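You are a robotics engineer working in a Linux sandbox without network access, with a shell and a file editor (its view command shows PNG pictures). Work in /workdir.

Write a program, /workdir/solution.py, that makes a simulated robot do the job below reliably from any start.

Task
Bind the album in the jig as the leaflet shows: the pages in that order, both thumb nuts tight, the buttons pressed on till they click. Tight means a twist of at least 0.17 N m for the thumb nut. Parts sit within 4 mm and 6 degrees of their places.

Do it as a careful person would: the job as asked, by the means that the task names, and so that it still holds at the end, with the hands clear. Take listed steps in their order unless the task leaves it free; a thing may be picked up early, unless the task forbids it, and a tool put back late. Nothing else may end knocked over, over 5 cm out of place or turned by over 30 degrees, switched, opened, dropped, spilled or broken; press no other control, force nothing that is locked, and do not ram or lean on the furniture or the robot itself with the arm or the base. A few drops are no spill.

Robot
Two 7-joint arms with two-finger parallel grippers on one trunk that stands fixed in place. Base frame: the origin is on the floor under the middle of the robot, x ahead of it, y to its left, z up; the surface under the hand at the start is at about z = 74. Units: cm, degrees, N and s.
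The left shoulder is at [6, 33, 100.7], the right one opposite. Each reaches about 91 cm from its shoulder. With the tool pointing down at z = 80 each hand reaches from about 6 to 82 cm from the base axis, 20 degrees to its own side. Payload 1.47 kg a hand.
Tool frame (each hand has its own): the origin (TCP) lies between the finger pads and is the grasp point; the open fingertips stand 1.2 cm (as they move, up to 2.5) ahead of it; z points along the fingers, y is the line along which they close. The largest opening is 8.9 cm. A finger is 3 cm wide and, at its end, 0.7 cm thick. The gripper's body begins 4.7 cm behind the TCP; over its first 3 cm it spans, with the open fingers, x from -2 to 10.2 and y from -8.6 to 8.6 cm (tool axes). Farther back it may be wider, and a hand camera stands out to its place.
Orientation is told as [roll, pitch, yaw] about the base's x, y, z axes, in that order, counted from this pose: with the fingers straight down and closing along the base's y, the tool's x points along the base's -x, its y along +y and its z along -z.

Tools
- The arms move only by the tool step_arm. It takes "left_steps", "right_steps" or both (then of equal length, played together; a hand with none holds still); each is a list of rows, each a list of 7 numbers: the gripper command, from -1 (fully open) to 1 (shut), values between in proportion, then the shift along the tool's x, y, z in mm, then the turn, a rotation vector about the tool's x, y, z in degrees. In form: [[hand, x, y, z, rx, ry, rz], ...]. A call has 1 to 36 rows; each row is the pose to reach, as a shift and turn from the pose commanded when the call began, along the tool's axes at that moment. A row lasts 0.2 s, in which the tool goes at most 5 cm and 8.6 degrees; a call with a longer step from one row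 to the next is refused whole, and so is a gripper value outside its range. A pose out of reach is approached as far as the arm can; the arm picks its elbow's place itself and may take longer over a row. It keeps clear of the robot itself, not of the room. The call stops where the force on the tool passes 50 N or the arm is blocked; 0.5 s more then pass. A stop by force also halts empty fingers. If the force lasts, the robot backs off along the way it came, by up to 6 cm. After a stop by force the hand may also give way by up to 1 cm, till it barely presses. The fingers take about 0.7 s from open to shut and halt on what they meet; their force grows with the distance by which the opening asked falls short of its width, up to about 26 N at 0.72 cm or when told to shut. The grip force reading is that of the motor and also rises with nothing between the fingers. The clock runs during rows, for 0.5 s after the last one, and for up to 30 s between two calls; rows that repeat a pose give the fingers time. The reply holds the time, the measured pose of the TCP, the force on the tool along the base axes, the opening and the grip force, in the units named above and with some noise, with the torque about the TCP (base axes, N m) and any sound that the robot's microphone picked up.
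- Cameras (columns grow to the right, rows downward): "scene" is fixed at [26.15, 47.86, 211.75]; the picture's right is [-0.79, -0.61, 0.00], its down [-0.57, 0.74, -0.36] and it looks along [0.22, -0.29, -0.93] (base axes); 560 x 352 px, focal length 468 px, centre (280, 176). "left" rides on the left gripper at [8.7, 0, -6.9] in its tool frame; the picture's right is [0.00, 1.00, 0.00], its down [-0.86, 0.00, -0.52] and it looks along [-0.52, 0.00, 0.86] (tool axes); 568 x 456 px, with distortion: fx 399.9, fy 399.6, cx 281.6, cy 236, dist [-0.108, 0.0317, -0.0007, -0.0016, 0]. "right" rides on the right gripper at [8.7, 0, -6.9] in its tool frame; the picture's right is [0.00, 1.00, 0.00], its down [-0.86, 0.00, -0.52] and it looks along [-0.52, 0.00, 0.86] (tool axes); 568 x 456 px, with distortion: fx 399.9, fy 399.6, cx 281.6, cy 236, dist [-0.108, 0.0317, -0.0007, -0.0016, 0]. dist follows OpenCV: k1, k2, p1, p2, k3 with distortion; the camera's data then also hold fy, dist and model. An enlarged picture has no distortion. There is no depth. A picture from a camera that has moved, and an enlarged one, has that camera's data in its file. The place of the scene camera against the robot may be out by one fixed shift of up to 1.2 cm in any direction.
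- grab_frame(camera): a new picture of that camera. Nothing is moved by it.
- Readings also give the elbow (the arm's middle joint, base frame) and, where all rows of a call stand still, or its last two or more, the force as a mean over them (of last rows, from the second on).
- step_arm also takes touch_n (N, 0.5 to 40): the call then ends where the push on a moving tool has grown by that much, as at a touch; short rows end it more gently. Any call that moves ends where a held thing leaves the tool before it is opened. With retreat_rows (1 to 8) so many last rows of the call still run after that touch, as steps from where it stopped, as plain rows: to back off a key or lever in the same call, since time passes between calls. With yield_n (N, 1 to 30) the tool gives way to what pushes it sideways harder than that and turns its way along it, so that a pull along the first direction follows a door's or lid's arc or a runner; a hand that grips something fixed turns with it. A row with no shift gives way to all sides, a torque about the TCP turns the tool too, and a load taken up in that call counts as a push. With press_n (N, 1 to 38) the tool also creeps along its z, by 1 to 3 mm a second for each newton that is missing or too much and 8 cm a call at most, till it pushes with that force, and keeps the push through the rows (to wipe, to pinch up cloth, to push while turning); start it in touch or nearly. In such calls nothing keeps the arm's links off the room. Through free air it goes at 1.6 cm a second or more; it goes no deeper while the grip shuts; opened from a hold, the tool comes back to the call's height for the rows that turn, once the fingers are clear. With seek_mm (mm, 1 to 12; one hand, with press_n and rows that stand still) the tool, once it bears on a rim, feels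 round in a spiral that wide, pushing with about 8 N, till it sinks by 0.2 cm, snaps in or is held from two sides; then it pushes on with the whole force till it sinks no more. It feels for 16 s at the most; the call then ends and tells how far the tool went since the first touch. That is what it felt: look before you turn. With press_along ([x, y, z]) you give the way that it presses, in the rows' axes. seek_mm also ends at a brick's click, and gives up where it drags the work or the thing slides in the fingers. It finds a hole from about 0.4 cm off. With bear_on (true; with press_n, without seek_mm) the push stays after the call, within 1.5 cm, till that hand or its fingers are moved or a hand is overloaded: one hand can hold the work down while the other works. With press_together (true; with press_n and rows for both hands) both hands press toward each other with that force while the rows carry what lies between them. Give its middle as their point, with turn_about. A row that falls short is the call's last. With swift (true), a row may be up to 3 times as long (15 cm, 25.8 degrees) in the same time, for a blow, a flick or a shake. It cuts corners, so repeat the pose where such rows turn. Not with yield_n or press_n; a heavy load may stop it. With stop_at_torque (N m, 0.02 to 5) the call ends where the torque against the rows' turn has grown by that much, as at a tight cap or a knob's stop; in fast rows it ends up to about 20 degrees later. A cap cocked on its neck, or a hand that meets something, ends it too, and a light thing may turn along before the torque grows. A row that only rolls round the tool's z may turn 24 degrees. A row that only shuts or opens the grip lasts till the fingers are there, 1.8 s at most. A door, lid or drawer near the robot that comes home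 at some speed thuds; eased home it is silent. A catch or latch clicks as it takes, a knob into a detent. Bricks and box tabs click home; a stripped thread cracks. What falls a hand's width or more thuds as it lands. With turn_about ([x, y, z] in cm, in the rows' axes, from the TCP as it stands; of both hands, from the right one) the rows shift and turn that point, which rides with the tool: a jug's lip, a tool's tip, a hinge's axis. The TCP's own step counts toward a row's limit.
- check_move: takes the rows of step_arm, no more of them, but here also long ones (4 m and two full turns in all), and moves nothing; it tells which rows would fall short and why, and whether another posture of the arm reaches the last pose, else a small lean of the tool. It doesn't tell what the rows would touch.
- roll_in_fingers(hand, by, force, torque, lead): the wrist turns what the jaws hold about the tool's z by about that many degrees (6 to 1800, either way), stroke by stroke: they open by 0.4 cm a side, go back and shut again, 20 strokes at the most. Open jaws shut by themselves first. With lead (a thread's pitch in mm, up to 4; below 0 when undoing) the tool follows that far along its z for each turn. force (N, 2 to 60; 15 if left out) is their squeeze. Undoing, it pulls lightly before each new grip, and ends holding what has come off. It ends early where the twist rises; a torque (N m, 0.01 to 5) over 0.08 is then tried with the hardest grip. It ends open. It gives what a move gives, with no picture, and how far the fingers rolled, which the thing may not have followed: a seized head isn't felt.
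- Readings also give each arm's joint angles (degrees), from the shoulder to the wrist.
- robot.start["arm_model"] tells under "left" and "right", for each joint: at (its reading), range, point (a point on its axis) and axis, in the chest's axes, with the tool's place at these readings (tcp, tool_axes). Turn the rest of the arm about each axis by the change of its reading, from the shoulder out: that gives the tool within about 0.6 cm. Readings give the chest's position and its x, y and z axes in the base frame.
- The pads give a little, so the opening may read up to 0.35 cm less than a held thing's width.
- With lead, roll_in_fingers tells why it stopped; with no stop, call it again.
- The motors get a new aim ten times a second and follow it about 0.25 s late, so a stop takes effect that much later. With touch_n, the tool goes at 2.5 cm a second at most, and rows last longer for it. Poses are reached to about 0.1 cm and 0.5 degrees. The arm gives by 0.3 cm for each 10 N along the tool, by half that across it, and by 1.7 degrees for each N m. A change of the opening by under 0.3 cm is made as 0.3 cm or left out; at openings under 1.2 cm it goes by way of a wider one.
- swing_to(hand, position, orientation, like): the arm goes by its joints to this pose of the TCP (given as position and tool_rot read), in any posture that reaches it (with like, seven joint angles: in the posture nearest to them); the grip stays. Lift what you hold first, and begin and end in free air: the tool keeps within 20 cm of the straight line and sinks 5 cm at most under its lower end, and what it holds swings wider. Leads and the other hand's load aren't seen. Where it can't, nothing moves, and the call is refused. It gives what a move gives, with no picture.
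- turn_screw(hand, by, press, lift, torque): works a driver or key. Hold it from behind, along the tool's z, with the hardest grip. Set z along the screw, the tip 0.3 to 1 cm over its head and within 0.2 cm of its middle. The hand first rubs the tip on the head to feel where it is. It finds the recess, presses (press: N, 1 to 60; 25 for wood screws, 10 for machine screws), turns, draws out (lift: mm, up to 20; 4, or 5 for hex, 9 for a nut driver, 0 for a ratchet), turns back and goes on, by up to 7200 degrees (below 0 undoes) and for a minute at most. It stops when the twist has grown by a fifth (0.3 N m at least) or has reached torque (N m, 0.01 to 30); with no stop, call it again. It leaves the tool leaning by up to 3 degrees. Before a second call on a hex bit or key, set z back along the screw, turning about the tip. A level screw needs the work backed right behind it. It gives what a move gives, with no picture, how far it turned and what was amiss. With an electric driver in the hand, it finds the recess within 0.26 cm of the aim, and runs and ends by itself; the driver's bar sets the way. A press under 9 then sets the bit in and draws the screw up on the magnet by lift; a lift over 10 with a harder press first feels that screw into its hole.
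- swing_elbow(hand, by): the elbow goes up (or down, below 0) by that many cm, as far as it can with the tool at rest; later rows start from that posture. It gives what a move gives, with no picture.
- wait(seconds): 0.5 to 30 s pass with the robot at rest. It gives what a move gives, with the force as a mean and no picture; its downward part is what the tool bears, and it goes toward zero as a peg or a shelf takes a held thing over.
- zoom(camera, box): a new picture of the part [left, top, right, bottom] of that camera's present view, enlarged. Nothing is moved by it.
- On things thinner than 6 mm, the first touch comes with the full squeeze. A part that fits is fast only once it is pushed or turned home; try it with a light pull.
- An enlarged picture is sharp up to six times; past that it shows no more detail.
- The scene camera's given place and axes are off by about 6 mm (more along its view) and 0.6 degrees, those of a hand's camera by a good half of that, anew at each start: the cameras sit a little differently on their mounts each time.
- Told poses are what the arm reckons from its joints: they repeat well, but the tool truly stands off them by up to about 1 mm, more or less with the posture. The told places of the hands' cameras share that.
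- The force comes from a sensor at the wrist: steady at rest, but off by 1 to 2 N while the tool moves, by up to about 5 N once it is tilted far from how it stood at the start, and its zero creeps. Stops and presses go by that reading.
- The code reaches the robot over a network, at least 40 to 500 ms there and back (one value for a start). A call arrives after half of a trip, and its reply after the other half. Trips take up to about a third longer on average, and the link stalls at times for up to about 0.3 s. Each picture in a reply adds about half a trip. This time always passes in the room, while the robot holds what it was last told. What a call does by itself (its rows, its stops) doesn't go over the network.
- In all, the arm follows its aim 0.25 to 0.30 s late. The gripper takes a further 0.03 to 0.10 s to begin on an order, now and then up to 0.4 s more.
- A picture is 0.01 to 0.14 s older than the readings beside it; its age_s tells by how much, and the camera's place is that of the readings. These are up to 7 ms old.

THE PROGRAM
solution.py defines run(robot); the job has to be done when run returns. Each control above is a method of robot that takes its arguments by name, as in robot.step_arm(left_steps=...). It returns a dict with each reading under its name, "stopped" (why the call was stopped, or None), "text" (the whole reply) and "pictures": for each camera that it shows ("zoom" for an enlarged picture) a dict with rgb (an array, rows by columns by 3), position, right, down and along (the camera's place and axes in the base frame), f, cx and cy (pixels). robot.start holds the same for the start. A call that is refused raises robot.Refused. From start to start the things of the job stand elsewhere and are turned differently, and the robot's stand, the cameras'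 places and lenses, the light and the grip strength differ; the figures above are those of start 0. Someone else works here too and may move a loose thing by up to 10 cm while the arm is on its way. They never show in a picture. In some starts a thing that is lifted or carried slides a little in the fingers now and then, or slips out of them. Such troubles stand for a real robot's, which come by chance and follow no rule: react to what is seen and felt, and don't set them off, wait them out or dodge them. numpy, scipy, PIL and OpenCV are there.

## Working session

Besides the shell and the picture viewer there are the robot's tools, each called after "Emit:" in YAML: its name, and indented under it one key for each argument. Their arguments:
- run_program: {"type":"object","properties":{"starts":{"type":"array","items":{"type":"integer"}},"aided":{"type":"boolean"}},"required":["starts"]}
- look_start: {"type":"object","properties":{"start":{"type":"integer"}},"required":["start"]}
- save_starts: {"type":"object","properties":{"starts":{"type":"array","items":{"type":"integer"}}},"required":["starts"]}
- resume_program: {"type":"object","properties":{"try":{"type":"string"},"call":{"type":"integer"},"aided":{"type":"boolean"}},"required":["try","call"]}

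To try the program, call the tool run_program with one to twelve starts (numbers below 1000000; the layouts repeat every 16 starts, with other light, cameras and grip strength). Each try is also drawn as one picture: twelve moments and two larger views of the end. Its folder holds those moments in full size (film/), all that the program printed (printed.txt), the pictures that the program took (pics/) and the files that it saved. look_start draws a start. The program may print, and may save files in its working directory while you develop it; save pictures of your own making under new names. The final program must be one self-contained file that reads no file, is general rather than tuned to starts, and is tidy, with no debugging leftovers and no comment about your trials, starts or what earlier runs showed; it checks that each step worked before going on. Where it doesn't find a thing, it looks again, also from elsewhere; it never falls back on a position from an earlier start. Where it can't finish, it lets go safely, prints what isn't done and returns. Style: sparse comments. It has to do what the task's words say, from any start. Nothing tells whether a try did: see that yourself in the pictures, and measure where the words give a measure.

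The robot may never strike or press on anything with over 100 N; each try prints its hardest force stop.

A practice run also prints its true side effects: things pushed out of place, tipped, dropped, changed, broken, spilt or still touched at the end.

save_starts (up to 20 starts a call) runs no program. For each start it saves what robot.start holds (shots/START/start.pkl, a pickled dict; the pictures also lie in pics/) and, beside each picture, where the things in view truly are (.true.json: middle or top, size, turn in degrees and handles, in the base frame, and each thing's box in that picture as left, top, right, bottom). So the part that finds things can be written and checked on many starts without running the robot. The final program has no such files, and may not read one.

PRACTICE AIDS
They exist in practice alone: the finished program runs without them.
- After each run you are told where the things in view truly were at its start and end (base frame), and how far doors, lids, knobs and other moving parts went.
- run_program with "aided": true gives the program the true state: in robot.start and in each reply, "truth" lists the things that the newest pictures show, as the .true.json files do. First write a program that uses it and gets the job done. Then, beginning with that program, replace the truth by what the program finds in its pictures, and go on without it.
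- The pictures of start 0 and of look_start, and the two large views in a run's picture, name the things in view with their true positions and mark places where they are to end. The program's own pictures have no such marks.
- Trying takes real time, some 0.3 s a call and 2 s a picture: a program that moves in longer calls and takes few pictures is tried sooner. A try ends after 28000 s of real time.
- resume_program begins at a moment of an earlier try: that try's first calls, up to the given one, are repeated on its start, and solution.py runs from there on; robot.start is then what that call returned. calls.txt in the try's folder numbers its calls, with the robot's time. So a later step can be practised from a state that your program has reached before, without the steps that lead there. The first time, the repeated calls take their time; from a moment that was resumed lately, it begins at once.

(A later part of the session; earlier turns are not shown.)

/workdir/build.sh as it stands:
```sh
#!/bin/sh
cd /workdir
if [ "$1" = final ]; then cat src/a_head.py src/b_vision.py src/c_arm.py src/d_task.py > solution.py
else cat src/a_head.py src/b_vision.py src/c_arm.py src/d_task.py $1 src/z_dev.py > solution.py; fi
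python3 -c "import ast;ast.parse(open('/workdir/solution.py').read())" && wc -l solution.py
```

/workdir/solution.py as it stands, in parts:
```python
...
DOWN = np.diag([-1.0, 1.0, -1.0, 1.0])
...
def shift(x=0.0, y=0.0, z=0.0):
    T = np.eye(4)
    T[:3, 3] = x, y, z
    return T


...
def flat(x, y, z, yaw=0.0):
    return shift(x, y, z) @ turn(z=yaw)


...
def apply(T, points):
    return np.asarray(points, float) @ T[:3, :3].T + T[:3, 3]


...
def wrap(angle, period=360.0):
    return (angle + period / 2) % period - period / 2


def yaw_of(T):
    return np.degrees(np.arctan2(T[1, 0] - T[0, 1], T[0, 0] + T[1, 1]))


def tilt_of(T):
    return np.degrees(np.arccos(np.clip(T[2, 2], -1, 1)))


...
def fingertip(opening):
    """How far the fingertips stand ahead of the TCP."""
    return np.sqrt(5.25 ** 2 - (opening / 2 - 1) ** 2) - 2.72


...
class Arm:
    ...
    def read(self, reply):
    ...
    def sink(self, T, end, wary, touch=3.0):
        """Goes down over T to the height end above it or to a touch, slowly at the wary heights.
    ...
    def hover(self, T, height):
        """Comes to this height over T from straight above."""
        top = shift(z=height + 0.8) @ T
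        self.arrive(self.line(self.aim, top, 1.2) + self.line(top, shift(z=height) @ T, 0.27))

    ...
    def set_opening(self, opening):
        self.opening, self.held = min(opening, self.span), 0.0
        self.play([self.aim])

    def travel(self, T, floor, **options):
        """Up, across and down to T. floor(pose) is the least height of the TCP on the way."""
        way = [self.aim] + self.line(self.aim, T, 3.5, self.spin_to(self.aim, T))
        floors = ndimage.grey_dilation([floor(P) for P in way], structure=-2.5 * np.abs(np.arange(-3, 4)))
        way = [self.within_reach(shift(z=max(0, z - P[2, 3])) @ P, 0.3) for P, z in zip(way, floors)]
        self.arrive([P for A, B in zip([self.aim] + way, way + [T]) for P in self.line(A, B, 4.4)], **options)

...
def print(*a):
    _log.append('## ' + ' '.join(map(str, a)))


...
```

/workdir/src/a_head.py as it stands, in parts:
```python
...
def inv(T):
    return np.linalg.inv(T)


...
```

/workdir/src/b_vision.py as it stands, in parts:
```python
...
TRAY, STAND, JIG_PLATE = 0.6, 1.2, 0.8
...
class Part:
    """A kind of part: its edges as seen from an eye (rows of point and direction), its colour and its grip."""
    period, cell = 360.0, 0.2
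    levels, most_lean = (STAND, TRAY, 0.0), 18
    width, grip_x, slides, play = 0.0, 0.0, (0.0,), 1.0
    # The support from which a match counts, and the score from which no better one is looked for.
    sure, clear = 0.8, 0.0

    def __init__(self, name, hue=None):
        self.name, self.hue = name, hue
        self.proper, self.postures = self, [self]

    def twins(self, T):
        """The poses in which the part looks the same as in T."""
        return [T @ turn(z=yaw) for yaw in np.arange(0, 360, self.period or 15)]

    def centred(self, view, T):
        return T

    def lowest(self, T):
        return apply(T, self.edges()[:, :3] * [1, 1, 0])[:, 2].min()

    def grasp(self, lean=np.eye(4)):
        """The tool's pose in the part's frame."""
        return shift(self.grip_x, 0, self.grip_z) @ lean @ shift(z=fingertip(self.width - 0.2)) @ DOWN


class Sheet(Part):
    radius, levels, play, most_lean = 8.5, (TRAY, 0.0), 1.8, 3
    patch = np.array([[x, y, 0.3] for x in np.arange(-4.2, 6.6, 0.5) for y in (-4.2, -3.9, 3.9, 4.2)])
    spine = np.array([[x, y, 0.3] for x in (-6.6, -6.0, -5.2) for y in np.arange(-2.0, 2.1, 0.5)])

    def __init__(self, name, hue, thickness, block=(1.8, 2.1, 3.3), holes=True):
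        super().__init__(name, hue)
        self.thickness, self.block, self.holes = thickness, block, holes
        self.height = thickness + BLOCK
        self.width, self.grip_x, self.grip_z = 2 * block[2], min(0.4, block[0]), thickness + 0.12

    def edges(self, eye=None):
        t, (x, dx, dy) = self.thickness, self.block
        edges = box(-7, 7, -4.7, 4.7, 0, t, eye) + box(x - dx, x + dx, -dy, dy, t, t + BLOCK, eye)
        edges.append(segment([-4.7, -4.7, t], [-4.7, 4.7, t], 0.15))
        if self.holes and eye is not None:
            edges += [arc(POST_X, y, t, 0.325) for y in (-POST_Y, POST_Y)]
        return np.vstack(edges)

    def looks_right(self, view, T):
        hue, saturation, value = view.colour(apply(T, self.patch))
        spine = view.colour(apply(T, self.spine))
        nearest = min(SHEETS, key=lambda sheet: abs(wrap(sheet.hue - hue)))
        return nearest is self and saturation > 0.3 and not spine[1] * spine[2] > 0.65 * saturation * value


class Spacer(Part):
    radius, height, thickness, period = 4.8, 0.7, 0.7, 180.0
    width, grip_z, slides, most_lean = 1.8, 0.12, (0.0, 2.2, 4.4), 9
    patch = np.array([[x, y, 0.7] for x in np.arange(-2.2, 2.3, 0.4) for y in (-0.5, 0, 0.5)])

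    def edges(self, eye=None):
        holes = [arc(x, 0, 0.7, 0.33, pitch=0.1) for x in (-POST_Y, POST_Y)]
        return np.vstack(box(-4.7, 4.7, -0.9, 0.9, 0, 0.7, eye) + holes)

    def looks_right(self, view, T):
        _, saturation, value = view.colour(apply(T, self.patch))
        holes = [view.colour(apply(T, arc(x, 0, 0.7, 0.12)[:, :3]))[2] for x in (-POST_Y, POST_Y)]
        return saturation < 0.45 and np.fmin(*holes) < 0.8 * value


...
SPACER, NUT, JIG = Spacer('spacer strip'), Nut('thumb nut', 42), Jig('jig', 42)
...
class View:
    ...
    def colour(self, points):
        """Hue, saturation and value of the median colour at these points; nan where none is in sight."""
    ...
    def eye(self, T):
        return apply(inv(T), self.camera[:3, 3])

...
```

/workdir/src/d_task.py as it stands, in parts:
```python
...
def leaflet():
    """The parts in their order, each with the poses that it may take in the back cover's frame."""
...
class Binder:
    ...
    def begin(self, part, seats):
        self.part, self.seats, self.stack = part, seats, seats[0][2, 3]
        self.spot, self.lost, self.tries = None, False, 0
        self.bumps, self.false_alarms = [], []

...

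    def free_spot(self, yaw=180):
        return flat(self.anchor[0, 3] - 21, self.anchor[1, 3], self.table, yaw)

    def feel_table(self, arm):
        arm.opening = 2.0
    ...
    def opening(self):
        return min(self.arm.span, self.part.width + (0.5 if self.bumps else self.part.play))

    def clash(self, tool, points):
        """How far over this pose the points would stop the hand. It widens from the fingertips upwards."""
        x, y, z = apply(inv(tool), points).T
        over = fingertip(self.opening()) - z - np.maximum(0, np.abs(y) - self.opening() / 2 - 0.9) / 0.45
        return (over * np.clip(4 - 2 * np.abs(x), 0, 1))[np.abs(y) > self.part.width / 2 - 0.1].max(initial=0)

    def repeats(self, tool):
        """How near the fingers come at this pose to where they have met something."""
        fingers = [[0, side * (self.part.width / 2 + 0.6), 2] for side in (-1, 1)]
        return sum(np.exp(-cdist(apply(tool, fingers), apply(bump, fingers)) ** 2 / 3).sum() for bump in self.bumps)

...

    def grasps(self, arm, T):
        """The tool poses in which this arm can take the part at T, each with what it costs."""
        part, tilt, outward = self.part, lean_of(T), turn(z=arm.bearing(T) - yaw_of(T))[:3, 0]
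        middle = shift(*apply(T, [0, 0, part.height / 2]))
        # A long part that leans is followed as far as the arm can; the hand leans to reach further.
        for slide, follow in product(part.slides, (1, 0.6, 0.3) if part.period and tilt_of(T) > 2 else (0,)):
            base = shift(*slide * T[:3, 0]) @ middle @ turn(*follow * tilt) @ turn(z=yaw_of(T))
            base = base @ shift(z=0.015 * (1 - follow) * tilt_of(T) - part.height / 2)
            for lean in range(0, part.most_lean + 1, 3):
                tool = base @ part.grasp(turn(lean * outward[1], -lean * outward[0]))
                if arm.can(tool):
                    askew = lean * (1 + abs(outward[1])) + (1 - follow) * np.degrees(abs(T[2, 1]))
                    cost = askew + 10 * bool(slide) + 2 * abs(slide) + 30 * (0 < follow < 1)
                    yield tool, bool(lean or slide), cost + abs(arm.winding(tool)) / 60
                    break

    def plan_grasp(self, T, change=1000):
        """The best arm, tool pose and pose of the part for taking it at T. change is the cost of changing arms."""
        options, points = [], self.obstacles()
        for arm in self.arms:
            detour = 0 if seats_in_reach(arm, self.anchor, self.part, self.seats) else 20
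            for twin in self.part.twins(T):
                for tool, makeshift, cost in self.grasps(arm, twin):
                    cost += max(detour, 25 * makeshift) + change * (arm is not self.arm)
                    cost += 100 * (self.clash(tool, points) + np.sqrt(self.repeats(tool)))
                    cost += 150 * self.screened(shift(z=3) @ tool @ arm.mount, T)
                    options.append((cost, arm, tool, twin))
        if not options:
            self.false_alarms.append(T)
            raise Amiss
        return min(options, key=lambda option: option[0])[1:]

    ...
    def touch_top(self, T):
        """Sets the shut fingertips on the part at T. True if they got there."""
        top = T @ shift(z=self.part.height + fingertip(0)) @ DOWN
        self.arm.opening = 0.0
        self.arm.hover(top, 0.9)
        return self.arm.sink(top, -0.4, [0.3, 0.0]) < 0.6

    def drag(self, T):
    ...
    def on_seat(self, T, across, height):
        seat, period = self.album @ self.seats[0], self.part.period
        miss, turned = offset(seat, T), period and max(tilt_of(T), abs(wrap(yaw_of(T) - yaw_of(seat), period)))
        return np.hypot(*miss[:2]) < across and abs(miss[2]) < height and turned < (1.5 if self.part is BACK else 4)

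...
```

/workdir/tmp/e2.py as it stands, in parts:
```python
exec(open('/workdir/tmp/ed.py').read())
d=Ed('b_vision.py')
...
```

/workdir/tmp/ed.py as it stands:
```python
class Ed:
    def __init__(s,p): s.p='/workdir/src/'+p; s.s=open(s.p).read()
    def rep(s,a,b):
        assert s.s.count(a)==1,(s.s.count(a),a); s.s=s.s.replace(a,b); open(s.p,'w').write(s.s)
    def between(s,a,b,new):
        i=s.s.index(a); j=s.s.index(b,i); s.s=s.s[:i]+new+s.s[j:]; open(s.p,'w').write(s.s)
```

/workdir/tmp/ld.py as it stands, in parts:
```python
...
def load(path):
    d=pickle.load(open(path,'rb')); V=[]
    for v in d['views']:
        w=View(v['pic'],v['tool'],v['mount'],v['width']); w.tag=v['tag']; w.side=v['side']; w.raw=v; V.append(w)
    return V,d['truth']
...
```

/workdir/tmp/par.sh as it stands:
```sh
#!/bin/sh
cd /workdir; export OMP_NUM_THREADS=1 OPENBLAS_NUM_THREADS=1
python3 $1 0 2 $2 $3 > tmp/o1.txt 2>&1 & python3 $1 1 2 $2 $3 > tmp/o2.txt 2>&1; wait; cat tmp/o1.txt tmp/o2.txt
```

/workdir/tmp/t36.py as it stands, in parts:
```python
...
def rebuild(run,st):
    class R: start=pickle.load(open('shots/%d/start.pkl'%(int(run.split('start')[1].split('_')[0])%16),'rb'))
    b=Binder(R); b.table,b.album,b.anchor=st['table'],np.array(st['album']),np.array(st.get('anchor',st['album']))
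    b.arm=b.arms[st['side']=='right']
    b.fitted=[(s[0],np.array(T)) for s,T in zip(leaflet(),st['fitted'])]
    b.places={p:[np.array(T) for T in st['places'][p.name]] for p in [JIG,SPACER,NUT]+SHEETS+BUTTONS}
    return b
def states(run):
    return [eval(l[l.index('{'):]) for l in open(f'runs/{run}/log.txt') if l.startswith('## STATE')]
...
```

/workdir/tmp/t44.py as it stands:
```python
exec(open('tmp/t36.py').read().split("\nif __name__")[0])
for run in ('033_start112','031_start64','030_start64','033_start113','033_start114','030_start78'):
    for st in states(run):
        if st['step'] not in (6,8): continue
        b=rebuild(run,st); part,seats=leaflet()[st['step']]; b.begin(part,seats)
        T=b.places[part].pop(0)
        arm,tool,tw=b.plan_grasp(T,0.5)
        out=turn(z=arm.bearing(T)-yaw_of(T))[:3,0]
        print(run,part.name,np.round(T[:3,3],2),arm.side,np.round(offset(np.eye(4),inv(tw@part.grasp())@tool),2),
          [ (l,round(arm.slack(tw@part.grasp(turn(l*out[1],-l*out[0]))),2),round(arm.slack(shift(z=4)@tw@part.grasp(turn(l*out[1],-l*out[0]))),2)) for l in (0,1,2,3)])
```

```bash
cd /workdir; python3 - <<'E'
exec(open('/workdir/tmp/ed.py').read())
v=Ed('b_vision.py')
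v.rep('''    levels, most_lean = (STAND, TRAY, 0.0), 18''','''    levels, leans = (STAND, TRAY, 0.0), range(0, 19, 3)''')
v.rep('''    radius, levels, play, most_lean = 8.5, (TRAY, 0.0), 1.8, 3''','''    radius, levels, play, leans = 8.5, (TRAY, 0.0), 1.8, np.arange(0, 4, 0.5)''')
v.rep('''    width, grip_z, slides, most_lean = 1.8, 0.12, (0.0, 2.2, 4.4), 9''','''    width, grip_z, slides, leans = 1.8, 0.12, (0.0, 2.2, 4.4), range(0, 10, 3)''')
v.rep('''        return np.vstack(edges)

    def looks_right(self, view, T):
        hue, saturation, value = view.colour(apply(T, self.patch))
''','''        return np.vstack(edges)

    def grasp(self, lean=np.eye(4)):
        """A leaning hand goes deeper, or its upper finger would ride onto the block."""
        return shift(z=-0.05 * tilt_of(lean)) @ super().grasp(lean)

    def looks_right(self, view, T):
        hue, saturation, value = view.colour(apply(T, self.patch))
''')
d=Ed('d_task.py')
d.rep('''            for lean in range(0, part.most_lean + 1, 3):''','''            for lean in part.leans:''')
d.rep('''    def grasps(self, arm, T):
''','''    def slides(self, T):
        """Where along the fingers the part may sit. Beside an obstacle a round one is taken with their edge."""
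        if self.part is NUT and self.on_seat(T, 0.6, 1.5):
            return (0.0,)
        return self.part.slides[1:] if self.bumps and not self.part.period else self.part.slides

    def grasps(self, arm, T):
''')
d.rep('''product(part.slides, (1, 0.6, 0.3)''','''product(self.slides(T), (1, 0.6, 0.3)''')
d.rep('''                    cost += 100 * (self.clash(tool, points) + np.sqrt(self.repeats(tool)))
''','''                    cost += 100 * (self.clash(tool, points) + np.sqrt(self.repeats(tool)))
                    # The trays' rims run square to the jig.
                    cost += bool(self.bumps) * abs(wrap(yaw_of(twin) - yaw_of(self.anchor), 90))
''')
d.rep('''        top = T @ shift(z=self.part.height + fingertip(0)) @ DOWN
        self.arm.opening = 0.0
        self.arm.hover(top, 0.9)
        return self.arm.sink(top, -0.4, [0.3, 0.0]) < 0.6
''','''        top = flat(*apply(T, [0, 0, self.part.height]), yaw_of(T)) @ shift(z=fingertip(0)) @ DOWN
        self.arm.set_opening(0.0)
        self.arm.travel(shift(z=2.5) @ top, lambda P: 0, touch_n=8)
        return self.arm.sink(top, -0.4, [0.3, 0.0]) < 0.6
''')
d.rep('''    def free_spot(self, yaw=180):
        return flat(self.anchor[0, 3] - 21, self.anchor[1, 3], self.table, yaw)
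''','''    def free_spot(self, yaw=180):
        """Between the robot and the jig, with more room on the side that a hand of this yaw tips towards."""
        return flat(self.anchor[0, 3] - 21, self.anchor[1, 3] - 4 * np.sin(np.radians(yaw)), self.table, yaw)
''')
E
./build.sh; python3 tmp/t44.py | cut -c1-130; awk 'length>120' solution.py | head -3 | cut -c1-60
python3 - <<'E'
import json,glob,re
for s in range(16):
    t=json.load(open(glob.glob(f'/workdir/shots/{s}/pics/*scene*.true.json')[0]))
    t=t['things'] if isinstance(t,dict) and 'things' in t else t
    j=[o for o in t if o['name']=='binding jig']
    print(s,[{k:v for k,v in o.items() if k not in('box','size','name')} for o in j],[ (o['name'],o['centre'],o.get('size')) for o in t if 'tray' in o['name']])
E
```

```text
1602 solution.py
033_start112 red page [76.94 47.51 75.45] left [-0.02 -0.04  0.07 -1.18  0.68  0.01] [(0, np.float64(0.21), np.float64(-0.02)), (1
033_start112 blue page [ 76.86 -17.95  74.  ] right [-0.01 -0.05  0.08 -1.47  0.31 -0.  ] [(0, np.float64(0.13), np.float64(-0.01)
031_start64 red page [76.75 47.29 74.  ] left [-0.01 -0.04  0.05 -0.98  0.2   0.  ] [(0, np.float64(0.36), np.float64(0.21)), (1, 
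031_start64 blue page [ 76.69 -17.62  74.6 ] right [-0.01 -0.03  0.05 -0.98  0.21  0.  ] [(0, np.float64(0.22), np.float64(0.04)),
030_start64 red page [76.71 47.26 74.  ] left [-0.   -0.02  0.03 -0.49  0.1   0.  ] [(0, np.float64(0.41), np.float64(0.26)), (1, 
030_start64 blue page [ 76.71 -17.62  74.6 ] right [-0.01 -0.03  0.05 -0.98  0.21  0.  ] [(0, np.float64(0.21), np.float64(0.02)),
033_start113 red page [76.62 36.77 74.  ] left [ 0.  0. -0.  0. -0. -0.] [(0, np.float64(1.77), np.float64(1.62)), (1, np.float64(
033_start113 blue page [ 75.46 -27.24  74.  ] right [-0.  0.  0.  0.  0.  0.] [(0, np.float64(2.81), np.float64(2.65)), (1, np.flo
033_start114 red page [76.95 32.32 74.6 ] left [-0.  0.  0.  0.  0.  0.] [(0, np.float64(1.52), np.float64(1.33)), (1, np.float64(
033_start114 blue page [ 75.76 -35.26  74.6 ] right [-0. -0. -0. -0.  0. -0.] [(0, np.float64(2.7), np.float64(2.51)), (1, np.floa
030_start78 red page [75.6  38.01 74.  ] left [-0. -0.  0. -0.  0.  0.] [(0, np.float64(2.69), np.float64(2.54)), (1, np.float64(3
030_start78 blue page [ 76.46 -27.64  74.6 ] right [ 0.  0. -0.  0. -0. -0.] [(0, np.float64(1.86), np.float64(1.67)), (1, np.floa
        s._r = robot; s.start = robot.start; s.Refused = rob
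                _log.append('%d t=%.0f %s %s %s n=%d %s %s w
                extra = {k: v for k, v in r.items() if not k
0 [{'centre': [63.3, 12.7, 74.7], 'yaw': -4.0, 'tilt': 0, 'foot_top_z': [74.0, 75.5]}] []
1 [{'centre': [58.6, 0.8, 74.7], 'yaw': -5.0, 'tilt': 0, 'foot_top_z': [74.0, 75.5]}] []
2 [{'centre': [57.2, -0.8, 74.7], 'yaw': -87.0, 'tilt': 0, 'foot_top_z': [74.0, 75.5]}] []
3 [{'centre': [65.1, 8.3, 74.7], 'yaw': 84.0, 'tilt': 0, 'foot_top_z': [74.0, 75.5]}] []
4 [{'centre': [59.0, 8.5, 74.7], 'yaw': -90.0, 'tilt': 0, 'foot_top_z': [74.0, 75.5]}] []
5 [{'centre': [59.0, 3.5, 74.7], 'yaw': -90.0, 'tilt': 0, 'foot_top_z': [74.0, 75.5]}] []
6 [{'centre': [64.6, 9.0, 74.7], 'yaw': 167.0, 'tilt': 0, 'foot_top_z': [74.0, 75.5]}] []
7 [{'centre': [59.0, 8.5, 74.7], 'yaw': -90.0, 'tilt': 0, 'foot_top_z': [74.0, 75.5]}] []
8 [{'centre': [52.3, 7.1, 74.7], 'yaw': 150.0, 'tilt': 0, 'foot_top_z': [74.0, 75.5]}] []
9 [{'centre': [62.9, 6.3, 74.7], 'yaw': 6.0, 'tilt': 0, 'foot_top_z': [74.0, 75.5]}] []
10 [{'centre': [52.9, 3.3, 74.7], 'yaw': 89.0, 'tilt': 0, 'foot_top_z': [74.0, 75.5]}] []
11 [{'centre': [51.9, 7.7, 74.7], 'yaw': -18.0, 'tilt': 0, 'foot_top_z': [74.0, 75.5]}] []
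12 [{'centre': [66.0, 9.5, 74.7], 'yaw': -1.0, 'tilt': 0, 'foot_top_z': [74.0, 75.5]}] []
13 [{'centre': [62.7, 11.9, 74.7], 'yaw': -172.0, 'tilt': 0, 'foot_top_z': [74.0, 75.5]}] []
14 [{'centre': [58.8, 5.6, 74.7], 'yaw': 174.0, 'tilt': 0, 'foot_top_z': [74.0, 75.5]}] []
15 [{'centre': [54.5, 9.0, 74.7], 'yaw': -77.0, 'tilt': 0, 'foot_top_z': [74.0, 75.5]}] []
```

```bash
cd /workdir; python3 - <<'E'
exec(open('/workdir/tmp/ed.py').read())
d=Ed('d_task.py')
d.rep('''                    # The trays' rims run square to the jig.
                    cost += bool(self.bumps) * abs(wrap(yaw_of(twin) - yaw_of(self.anchor), 90))
''','''                    # What the fingers met is most likely a tray's rim, and the trays stand square to the robot.
                    cost += bool(self.bumps) * abs(wrap(yaw_of(twin), 90))
''')
E
cat > tmp/t46.py <<'E'
import sys
exec(open('tmp/t36.py').read().split("if __name__=='__main__':\n  runs")[0])
cases=[('033_start114',13,(67.3,-14.9,74.0,0)),('033_start114',13,(45,-8,74.0,0)),('033_start115',15,(62.8,-3.8,74,0)),('031_start89',11,(52.45,-3.75,74,0)),('031_start89',11,(45,20,74,0)),('033_start113',14,(70,15,74,0))]
for run,step,p in cases[int(sys.argv[1])::2]:
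  st=states(run)[step]; b=rebuild(run,st); part,seats=leaflet()[step]; b.begin(part,seats); b.places[part][:1]=[]; T=flat(*p); w=part.width
  seq=[]; t0=time.time()
  for k in range(13):
      arm,tool,tw=b.plan_grasp(T,0.5); b.arm=arm; o=b.opening()
      seq.append((apply(tool,[[x,y,2.5] for x in(-1.5,1.5) for y in(-o/2-.7,o/2+.7)])[:,:2]-T[:2,3],'%s%.0f/%.0f'%(arm.side[0],yaw_of(tw),(inv(tw)@tool)[0,3])))
      b.bumps.append(tool)
  print(run,p[:2],'%.1fs'%((time.time()-t0)/13),*[s[1] for s in seq])
  for name,A in (('square',[a+e for a in range(0,360,90) for e in(-4,0,4)]),('any',range(0,360,10))):
    N=[]
    for a in np.radians(A):
      for d in (0.05,0.2,0.4,0.7,1.0):
        n=np.array([np.cos(a),np.sin(a)]); N.append(next((k for k,(C,_) in enumerate(seq) if (C@n).max()<w/2+d),99))
    N=np.array(N); print('   ',name,'<=2: %.2f <=4: %.2f <=6: %.2f <=10: %.2f'%((N<=2).mean(),(N<=4).mean(),(N<=6).mean(),(N<=10).mean()))
E
./build.sh; tmp/par.sh tmp/t46.py
```

```text
1602 solution.py
033_start114 (67.3, -14.9) 0.1s r-165/0 r-90/-1 r-90/1 r180/-1 r180/1 r-90/-1 r-90/1 r180/-1 r180/1 r-90/-1 r-90/1 r180/-1 r180/1
    square <=2: 0.60 <=4: 1.00 <=6: 1.00 <=10: 1.00
    any <=2: 0.42 <=4: 0.69 <=6: 0.69 <=10: 0.69
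033_start115 (62.8, -3.8) 0.1s l105/0 l180/-1 l180/1 l90/-1 l90/1 l180/-1 l180/1 l90/-1 l180/-1 l180/1 l90/1 l90/-1 l180/-1
    square <=2: 0.60 <=4: 1.00 <=6: 1.00 <=10: 1.00
    any <=2: 0.42 <=4: 0.69 <=6: 0.69 <=10: 0.69
031_start89 (45, 20) 0.1s r-120/-0 l180/-1 l180/1 r-90/-1 r-90/1 l180/-1 l180/1 r-90/-1 r-90/1 l180/-1 l180/1 r-90/-1 r-90/1
    square <=2: 0.60 <=4: 1.00 <=6: 1.00 <=10: 1.00
    any <=2: 0.51 <=4: 0.78 <=6: 0.78 <=10: 0.78
033_start114 (45, -8) 0.1s r-150/0 r-90/-1 r-90/1 r180/-1 r180/1 r-90/-1 r-90/1 r180/-1 r180/1 r-90/-1 r-90/1 r180/-1 r180/1
    square <=2: 0.60 <=4: 1.00 <=6: 1.00 <=10: 1.00
    any <=2: 0.42 <=4: 0.69 <=6: 0.69 <=10: 0.69
031_start89 (52.45, -3.75) 0.1s r-150/0 r-90/1 l105/1 l180/1 l165/-1 l90/-1 l180/1 l105/1 l90/-1 l165/-1 l180/1 l105/1 l90/-1
    square <=2: 0.58 <=4: 1.00 <=6: 1.00 <=10: 1.00
    any <=2: 0.52 <=4: 0.77 <=6: 0.77 <=10: 0.77
033_start113 (70, 15) 0.1s l165/0 l90/-1 l90/1 l180/-1 l180/1 l90/-1 l90/1 l180/-1 l180/1 l90/-1 l90/1 l180/-1 l180/1
    square <=2: 0.60 <=4: 1.00 <=6: 1.00 <=10: 1.00
    any <=2: 0.42 <=4: 0.69 <=6: 0.69 <=10: 0.69
```

```bash
cd /workdir; python3 - <<'E'
exec(open('/workdir/tmp/ed.py').read())
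d=Ed('d_task.py')
d.rep('''cost += bool(self.bumps) * abs(wrap(yaw_of(twin), 90))''','''cost += (0 < len(self.bumps) < 5) * abs(wrap(yaw_of(twin), 90))''')
E
./build.sh; tmp/par.sh tmp/t46.py; tmp/par.sh tmp/t36.py | cut -c1-330
```

```text
1602 solution.py
033_start114 (67.3, -14.9) 0.1s r-165/0 r-90/-1 r-90/1 r180/-1 r180/1 r120/-1 r120/1 r-120/-1 r-120/1 r135/-1 r135/1 r-150/-1 r-150/1
    square <=2: 0.60 <=4: 1.00 <=6: 1.00 <=10: 1.00
    any <=2: 0.42 <=4: 0.69 <=6: 0.79 <=10: 0.93
033_start115 (62.8, -3.8) 0.1s l105/0 l180/-1 l180/1 l90/-1 l90/1 r-150/1 r180/-1 l120/-1 r-165/1 r180/-1 r-105/1 l90/1 r-165/1
    square <=2: 0.60 <=4: 1.00 <=6: 1.00 <=10: 1.00
    any <=2: 0.42 <=4: 0.69 <=6: 0.74 <=10: 0.81
031_start89 (45, 20) 0.1s r-120/-0 l180/-1 l180/1 r-90/-1 r-90/1 l150/-1 l150/1 r-135/-1 r-135/1 l135/-1 l135/1 r-120/-1 r-120/1
    square <=2: 0.60 <=4: 1.00 <=6: 1.00 <=10: 1.00
    any <=2: 0.51 <=4: 0.78 <=6: 0.87 <=10: 1.00
033_start114 (45, -8) 0.1s r-150/0 r-90/-1 r-90/1 r180/-1 r180/1 l135/-1 l135/1 l120/-1 l120/1 r-135/-1 r-135/1 r-105/-1 r-105/1
    square <=2: 0.60 <=4: 1.00 <=6: 1.00 <=10: 1.00
    any <=2: 0.42 <=4: 0.69 <=6: 0.82 <=10: 0.97
031_start89 (52.45, -3.75) 0.1s r-150/0 r-90/1 l105/1 l180/1 l165/-1 l120/-1 l135/1 r-120/-1 r-135/1 r-150/-1 l135/-1 l120/1 r-150/1
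    square <=2: 0.58 <=4: 1.00 <=6: 1.00 <=10: 1.00
    any <=2: 0.52 <=4: 0.77 <=6: 0.83 <=10: 1.00
033_start113 (70, 15) 0.1s l165/0 l90/-1 l90/1 l180/-1 l180/1 l-120/-1 l-120/1 l120/-1 l120/1 l-135/-1 l-135/1 l150/-1 l150/1
    square <=2: 0.60 <=4: 1.00 <=6: 1.00 <=10: 1.00
    any <=2: 0.42 <=4: 0.69 <=6: 0.79 <=10: 0.93
019_start32 | 0.0s | 1spac l clash -0.00 [-0.0, 0.1, 0.0, 3.0, 0.0, 0.0] tilt 0
019_start34 | 0.1s | 1spac l clash -0.00 [-0.0, 0.1, 0.0, 2.9, 0.6, -0.0] tilt 0 | 9:none
019_start39 | 0.1s | 13oran r clash -0.00 [0.0, -0.0, -0.0, -0.0, -0.0, 0.0] tilt 0
019_start41 | 0.1s | 4:none | 13oran r clash -0.00 [-0.0, -0.0, -0.0, -0.0, 0.0, -0.0] tilt 0
019_start45 | 0.0s
021_start0 | 0.0s
021_start13 | 0.0s
021_start45 | 0.0s
022_start48 | 0.1s | 3spac l clash -0.00 [-0.0, 0.1, 0.0, 3.0, 0.0, -0.0] tilt 0 | 6red  l clash -0.00 [-0.0, -0.0, 0.1, -1.0, 0.2, -0.0] tilt 0 | 8blue r clash -0.00 [-0.0, 0.0, 0.0, 0.0, 0.0, 0.0] tilt 0 | 10purp r clash -0.00 [-0.0, 0.0, -0.0, 0.0, 0.0, -0.0] tilt 0 | 11thum r clash -0.00 [-0.1, -0.1, 0.0, -2.4, 1.8, -0.0] ti
022_start50 | 0.0s | 1spac l clash -0.00 [-0.1, 0.3, 0.0, 5.9, 1.2, -0.0] tilt 0
022_start52 | 0.1s | 11thum r clash -0.00 [-1.1, 0.1, -0.1, 2.8, 24.2, 0.0] tilt 24
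022_start54 | 0.1s | 2yell r clash -0.00 [-0.0, -0.0, 0.0, -0.0, 0.0, 0.0] tilt 0 | 8blue r clash -0.00 [-0.0, 0.0, 0.0, 0.0, 0.0, -0.0] tilt 0 | 10purp r clash 0.00 [-0.0, -0.0, -0.0, -0.0, 0.0, 0.0] tilt 0 | 12thum l clash -0.00 [0.9, 0.0, -0.1, 1.1, -20.2, -0.0] tilt 20 | 13oran r clash -0.00 [0.0, -0.0, -0.0, -0.0, -0.0, 0.0
022_start57 | 0.0s | 0brow l clash -0.00 [-0.0, -0.0, -0.0, -0.5, 0.8, 0.0] tilt 1
022_start60 | 0.1s | 8blue r clash -0.00 [-0.0, -0.0, 0.0, -0.0, 0.0, -0.0] tilt 0 | 10purp r clash -0.00 [-0.0, -0.0, -0.0, -0.0, 0.0, -0.0] tilt 0 | 11thum l clash -0.00 [-0.9, 0.0, -0.1, 0.4, 20.9, -0.0] tilt 21 | 12thum l clash -0.00 [1.1, 0.1, -0.1, 1.1, -23.4, -0.0] tilt 23 | 13oran r clash -0.00 [-0.0, -0.0, -0.0, -0.0, 0
019_start33 | 0.1s | 1spac l clash -0.00 [-0.0, 0.1, 0.0, 3.0, 0.4, 0.0] tilt 0 | 9:none | 13oran r clash -0.00 [-0.1, 0.0, 0.0, 0.1, 3.0, 0.0] tilt 0
019_start37 | 0.1s | 9:none | 11thum r clash -0.00 [-1.1, -0.1, -0.1, -1.8, 23.2, 0.0] tilt 23
019_start40 | 0.1s | 0brow l clash -0.00 [-0.0, -0.0, 0.0, -0.0, 0.0, 0.0] tilt 0 | 4teal l clash 0.00 [-0.0, -0.0, 0.0, -0.0, 0.0, -0.0] tilt 0 | 6red  l clash -0.00 [0.0, -0.0, -0.0, -0.0, -0.0, 0.0] tilt 0
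019_start42 | 0.0s
019_start46 | 0.1s | 1spac l clash -0.00 [-0.0, 0.1, 0.0, 3.0, 0.5, 0.0] tilt 0 | 12thum r clash 0.00 [-1.2, -0.0, -0.1, -0.0, 26.7, 0.0] tilt 27 | 13oran r clash -0.00 [-0.1, 0.0, 0.0, 0.0, 3.0, -0.0] tilt 0
021_start10 | 0.0s
021_start2 | 0.0s
021_start5 | 0.0s
022_start49 | 0.1s | 0brow l clash -0.00 [-0.0, -0.0, -0.0, -0.5, 0.9, -0.0] tilt 1 | 1spac l clash -0.00 [-0.0, 0.1, 0.0, 3.0, 0.4, 0.0] tilt 0
022_start51 | 0.1s | 8blue r clash -0.00 [0.0, -0.0, -0.0, -0.0, -0.0, 0.0] tilt 0 | 10purp r clash 0.00 [0.0, -0.0, 0.0, -0.0, -0.0, 0.0] tilt 0
022_start53 | 0.1s | 9:none | 11thum r clash -0.00 [-1.1, -0.1, -0.1, -1.4, 24.1, -0.0] tilt 24 | 12thum r clash 0.00 [-1.1, 0.1, -0.1, 2.3, 23.7, 0.0] tilt 24
022_start56 | 0.0s | 0brow l clash -0.00 [-0.0, -0.0, 0.0, -0.0, 0.0, 0.0] tilt 0
022_start58 | 0.1s | 9:none | 12thum l clash 0.00 [1.1, 0.1, -0.1, 2.3, -24.9, -0.0] tilt 25
022_start61 | 0.1s | 8blue r clash -0.00 [-0.0, 0.0, 0.0, 0.0, 0.0, 0.0] tilt 0 | 10purp r clash 0.00 [-0.0, -0.0, -0.0, -0.0, 0.0, 0.0] tilt 0 | 12:none
```

Emit:
save_starts:
  starts: [5003,20012,333333,777770,901001,999998]

```text
shots/5003: start.pkl, pics/000_scene.true.json, pics/000_right.true.json, pics/000_left.true.json
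shots/20012: start.pkl, pics/000_scene.true.json, pics/000_right.true.json, pics/000_left.true.json
shots/333333: start.pkl, pics/000_scene.true.json, pics/000_right.true.json, pics/000_left.true.json
shots/777770: start.pkl, pics/000_scene.true.json, pics/000_right.true.json, pics/000_left.true.json
shots/901001: start.pkl, pics/000_scene.true.json, pics/000_right.true.json, pics/000_left.true.json
shots/999998: start.pkl, pics/000_scene.true.json, pics/000_right.true.json, pics/000_left.true.json
```

```bash
cd /workdir; ./build.sh final; awk 'length>120' solution.py | wc -l; grep -n "open(\|pickle\|print(\|truth\|import" solution.py; python3 -m pyflakes solution.py 2>&1 | head
```

```text
1465 solution.py
0
2:import re
3:from contextlib import suppress
4:from itertools import islice, product
6:import cv2
7:import numpy as np
8:from scipy import fft, ndimage
9:from scipy.optimize import least_squares
10:from scipy.spatial.distance import cdist
11:from scipy.spatial.transform import Rotation
1430:                print('The %s slipped out of the fingers and is taken anew.' % part.name)
1464:        print('Stopped: %s. Not fitted: %s.' % (reason, ', '.join(part.name for part, _ in steps[len(binder.fitted):])))
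python3.13: No module named pyflakes
```

```bash
cd /workdir; python3 - <<'E'
import cv2,json,glob,numpy as np
ims=[]
for s in (5003,20012,333333,777770,901001,999998):
    im=cv2.imread(glob.glob(f'shots/{s}/pics/000_scene.png')[0])
    ims.append(cv2.resize(im[0:230,60:420],None,fx=1.7,fy=1.7,interpolation=cv2.INTER_CUBIC))
cv2.imwrite('tmp/a.png',np.vstack([np.hstack(ims[:3]),np.hstack(ims[3:])]))
E
```

```text
(no output)
```

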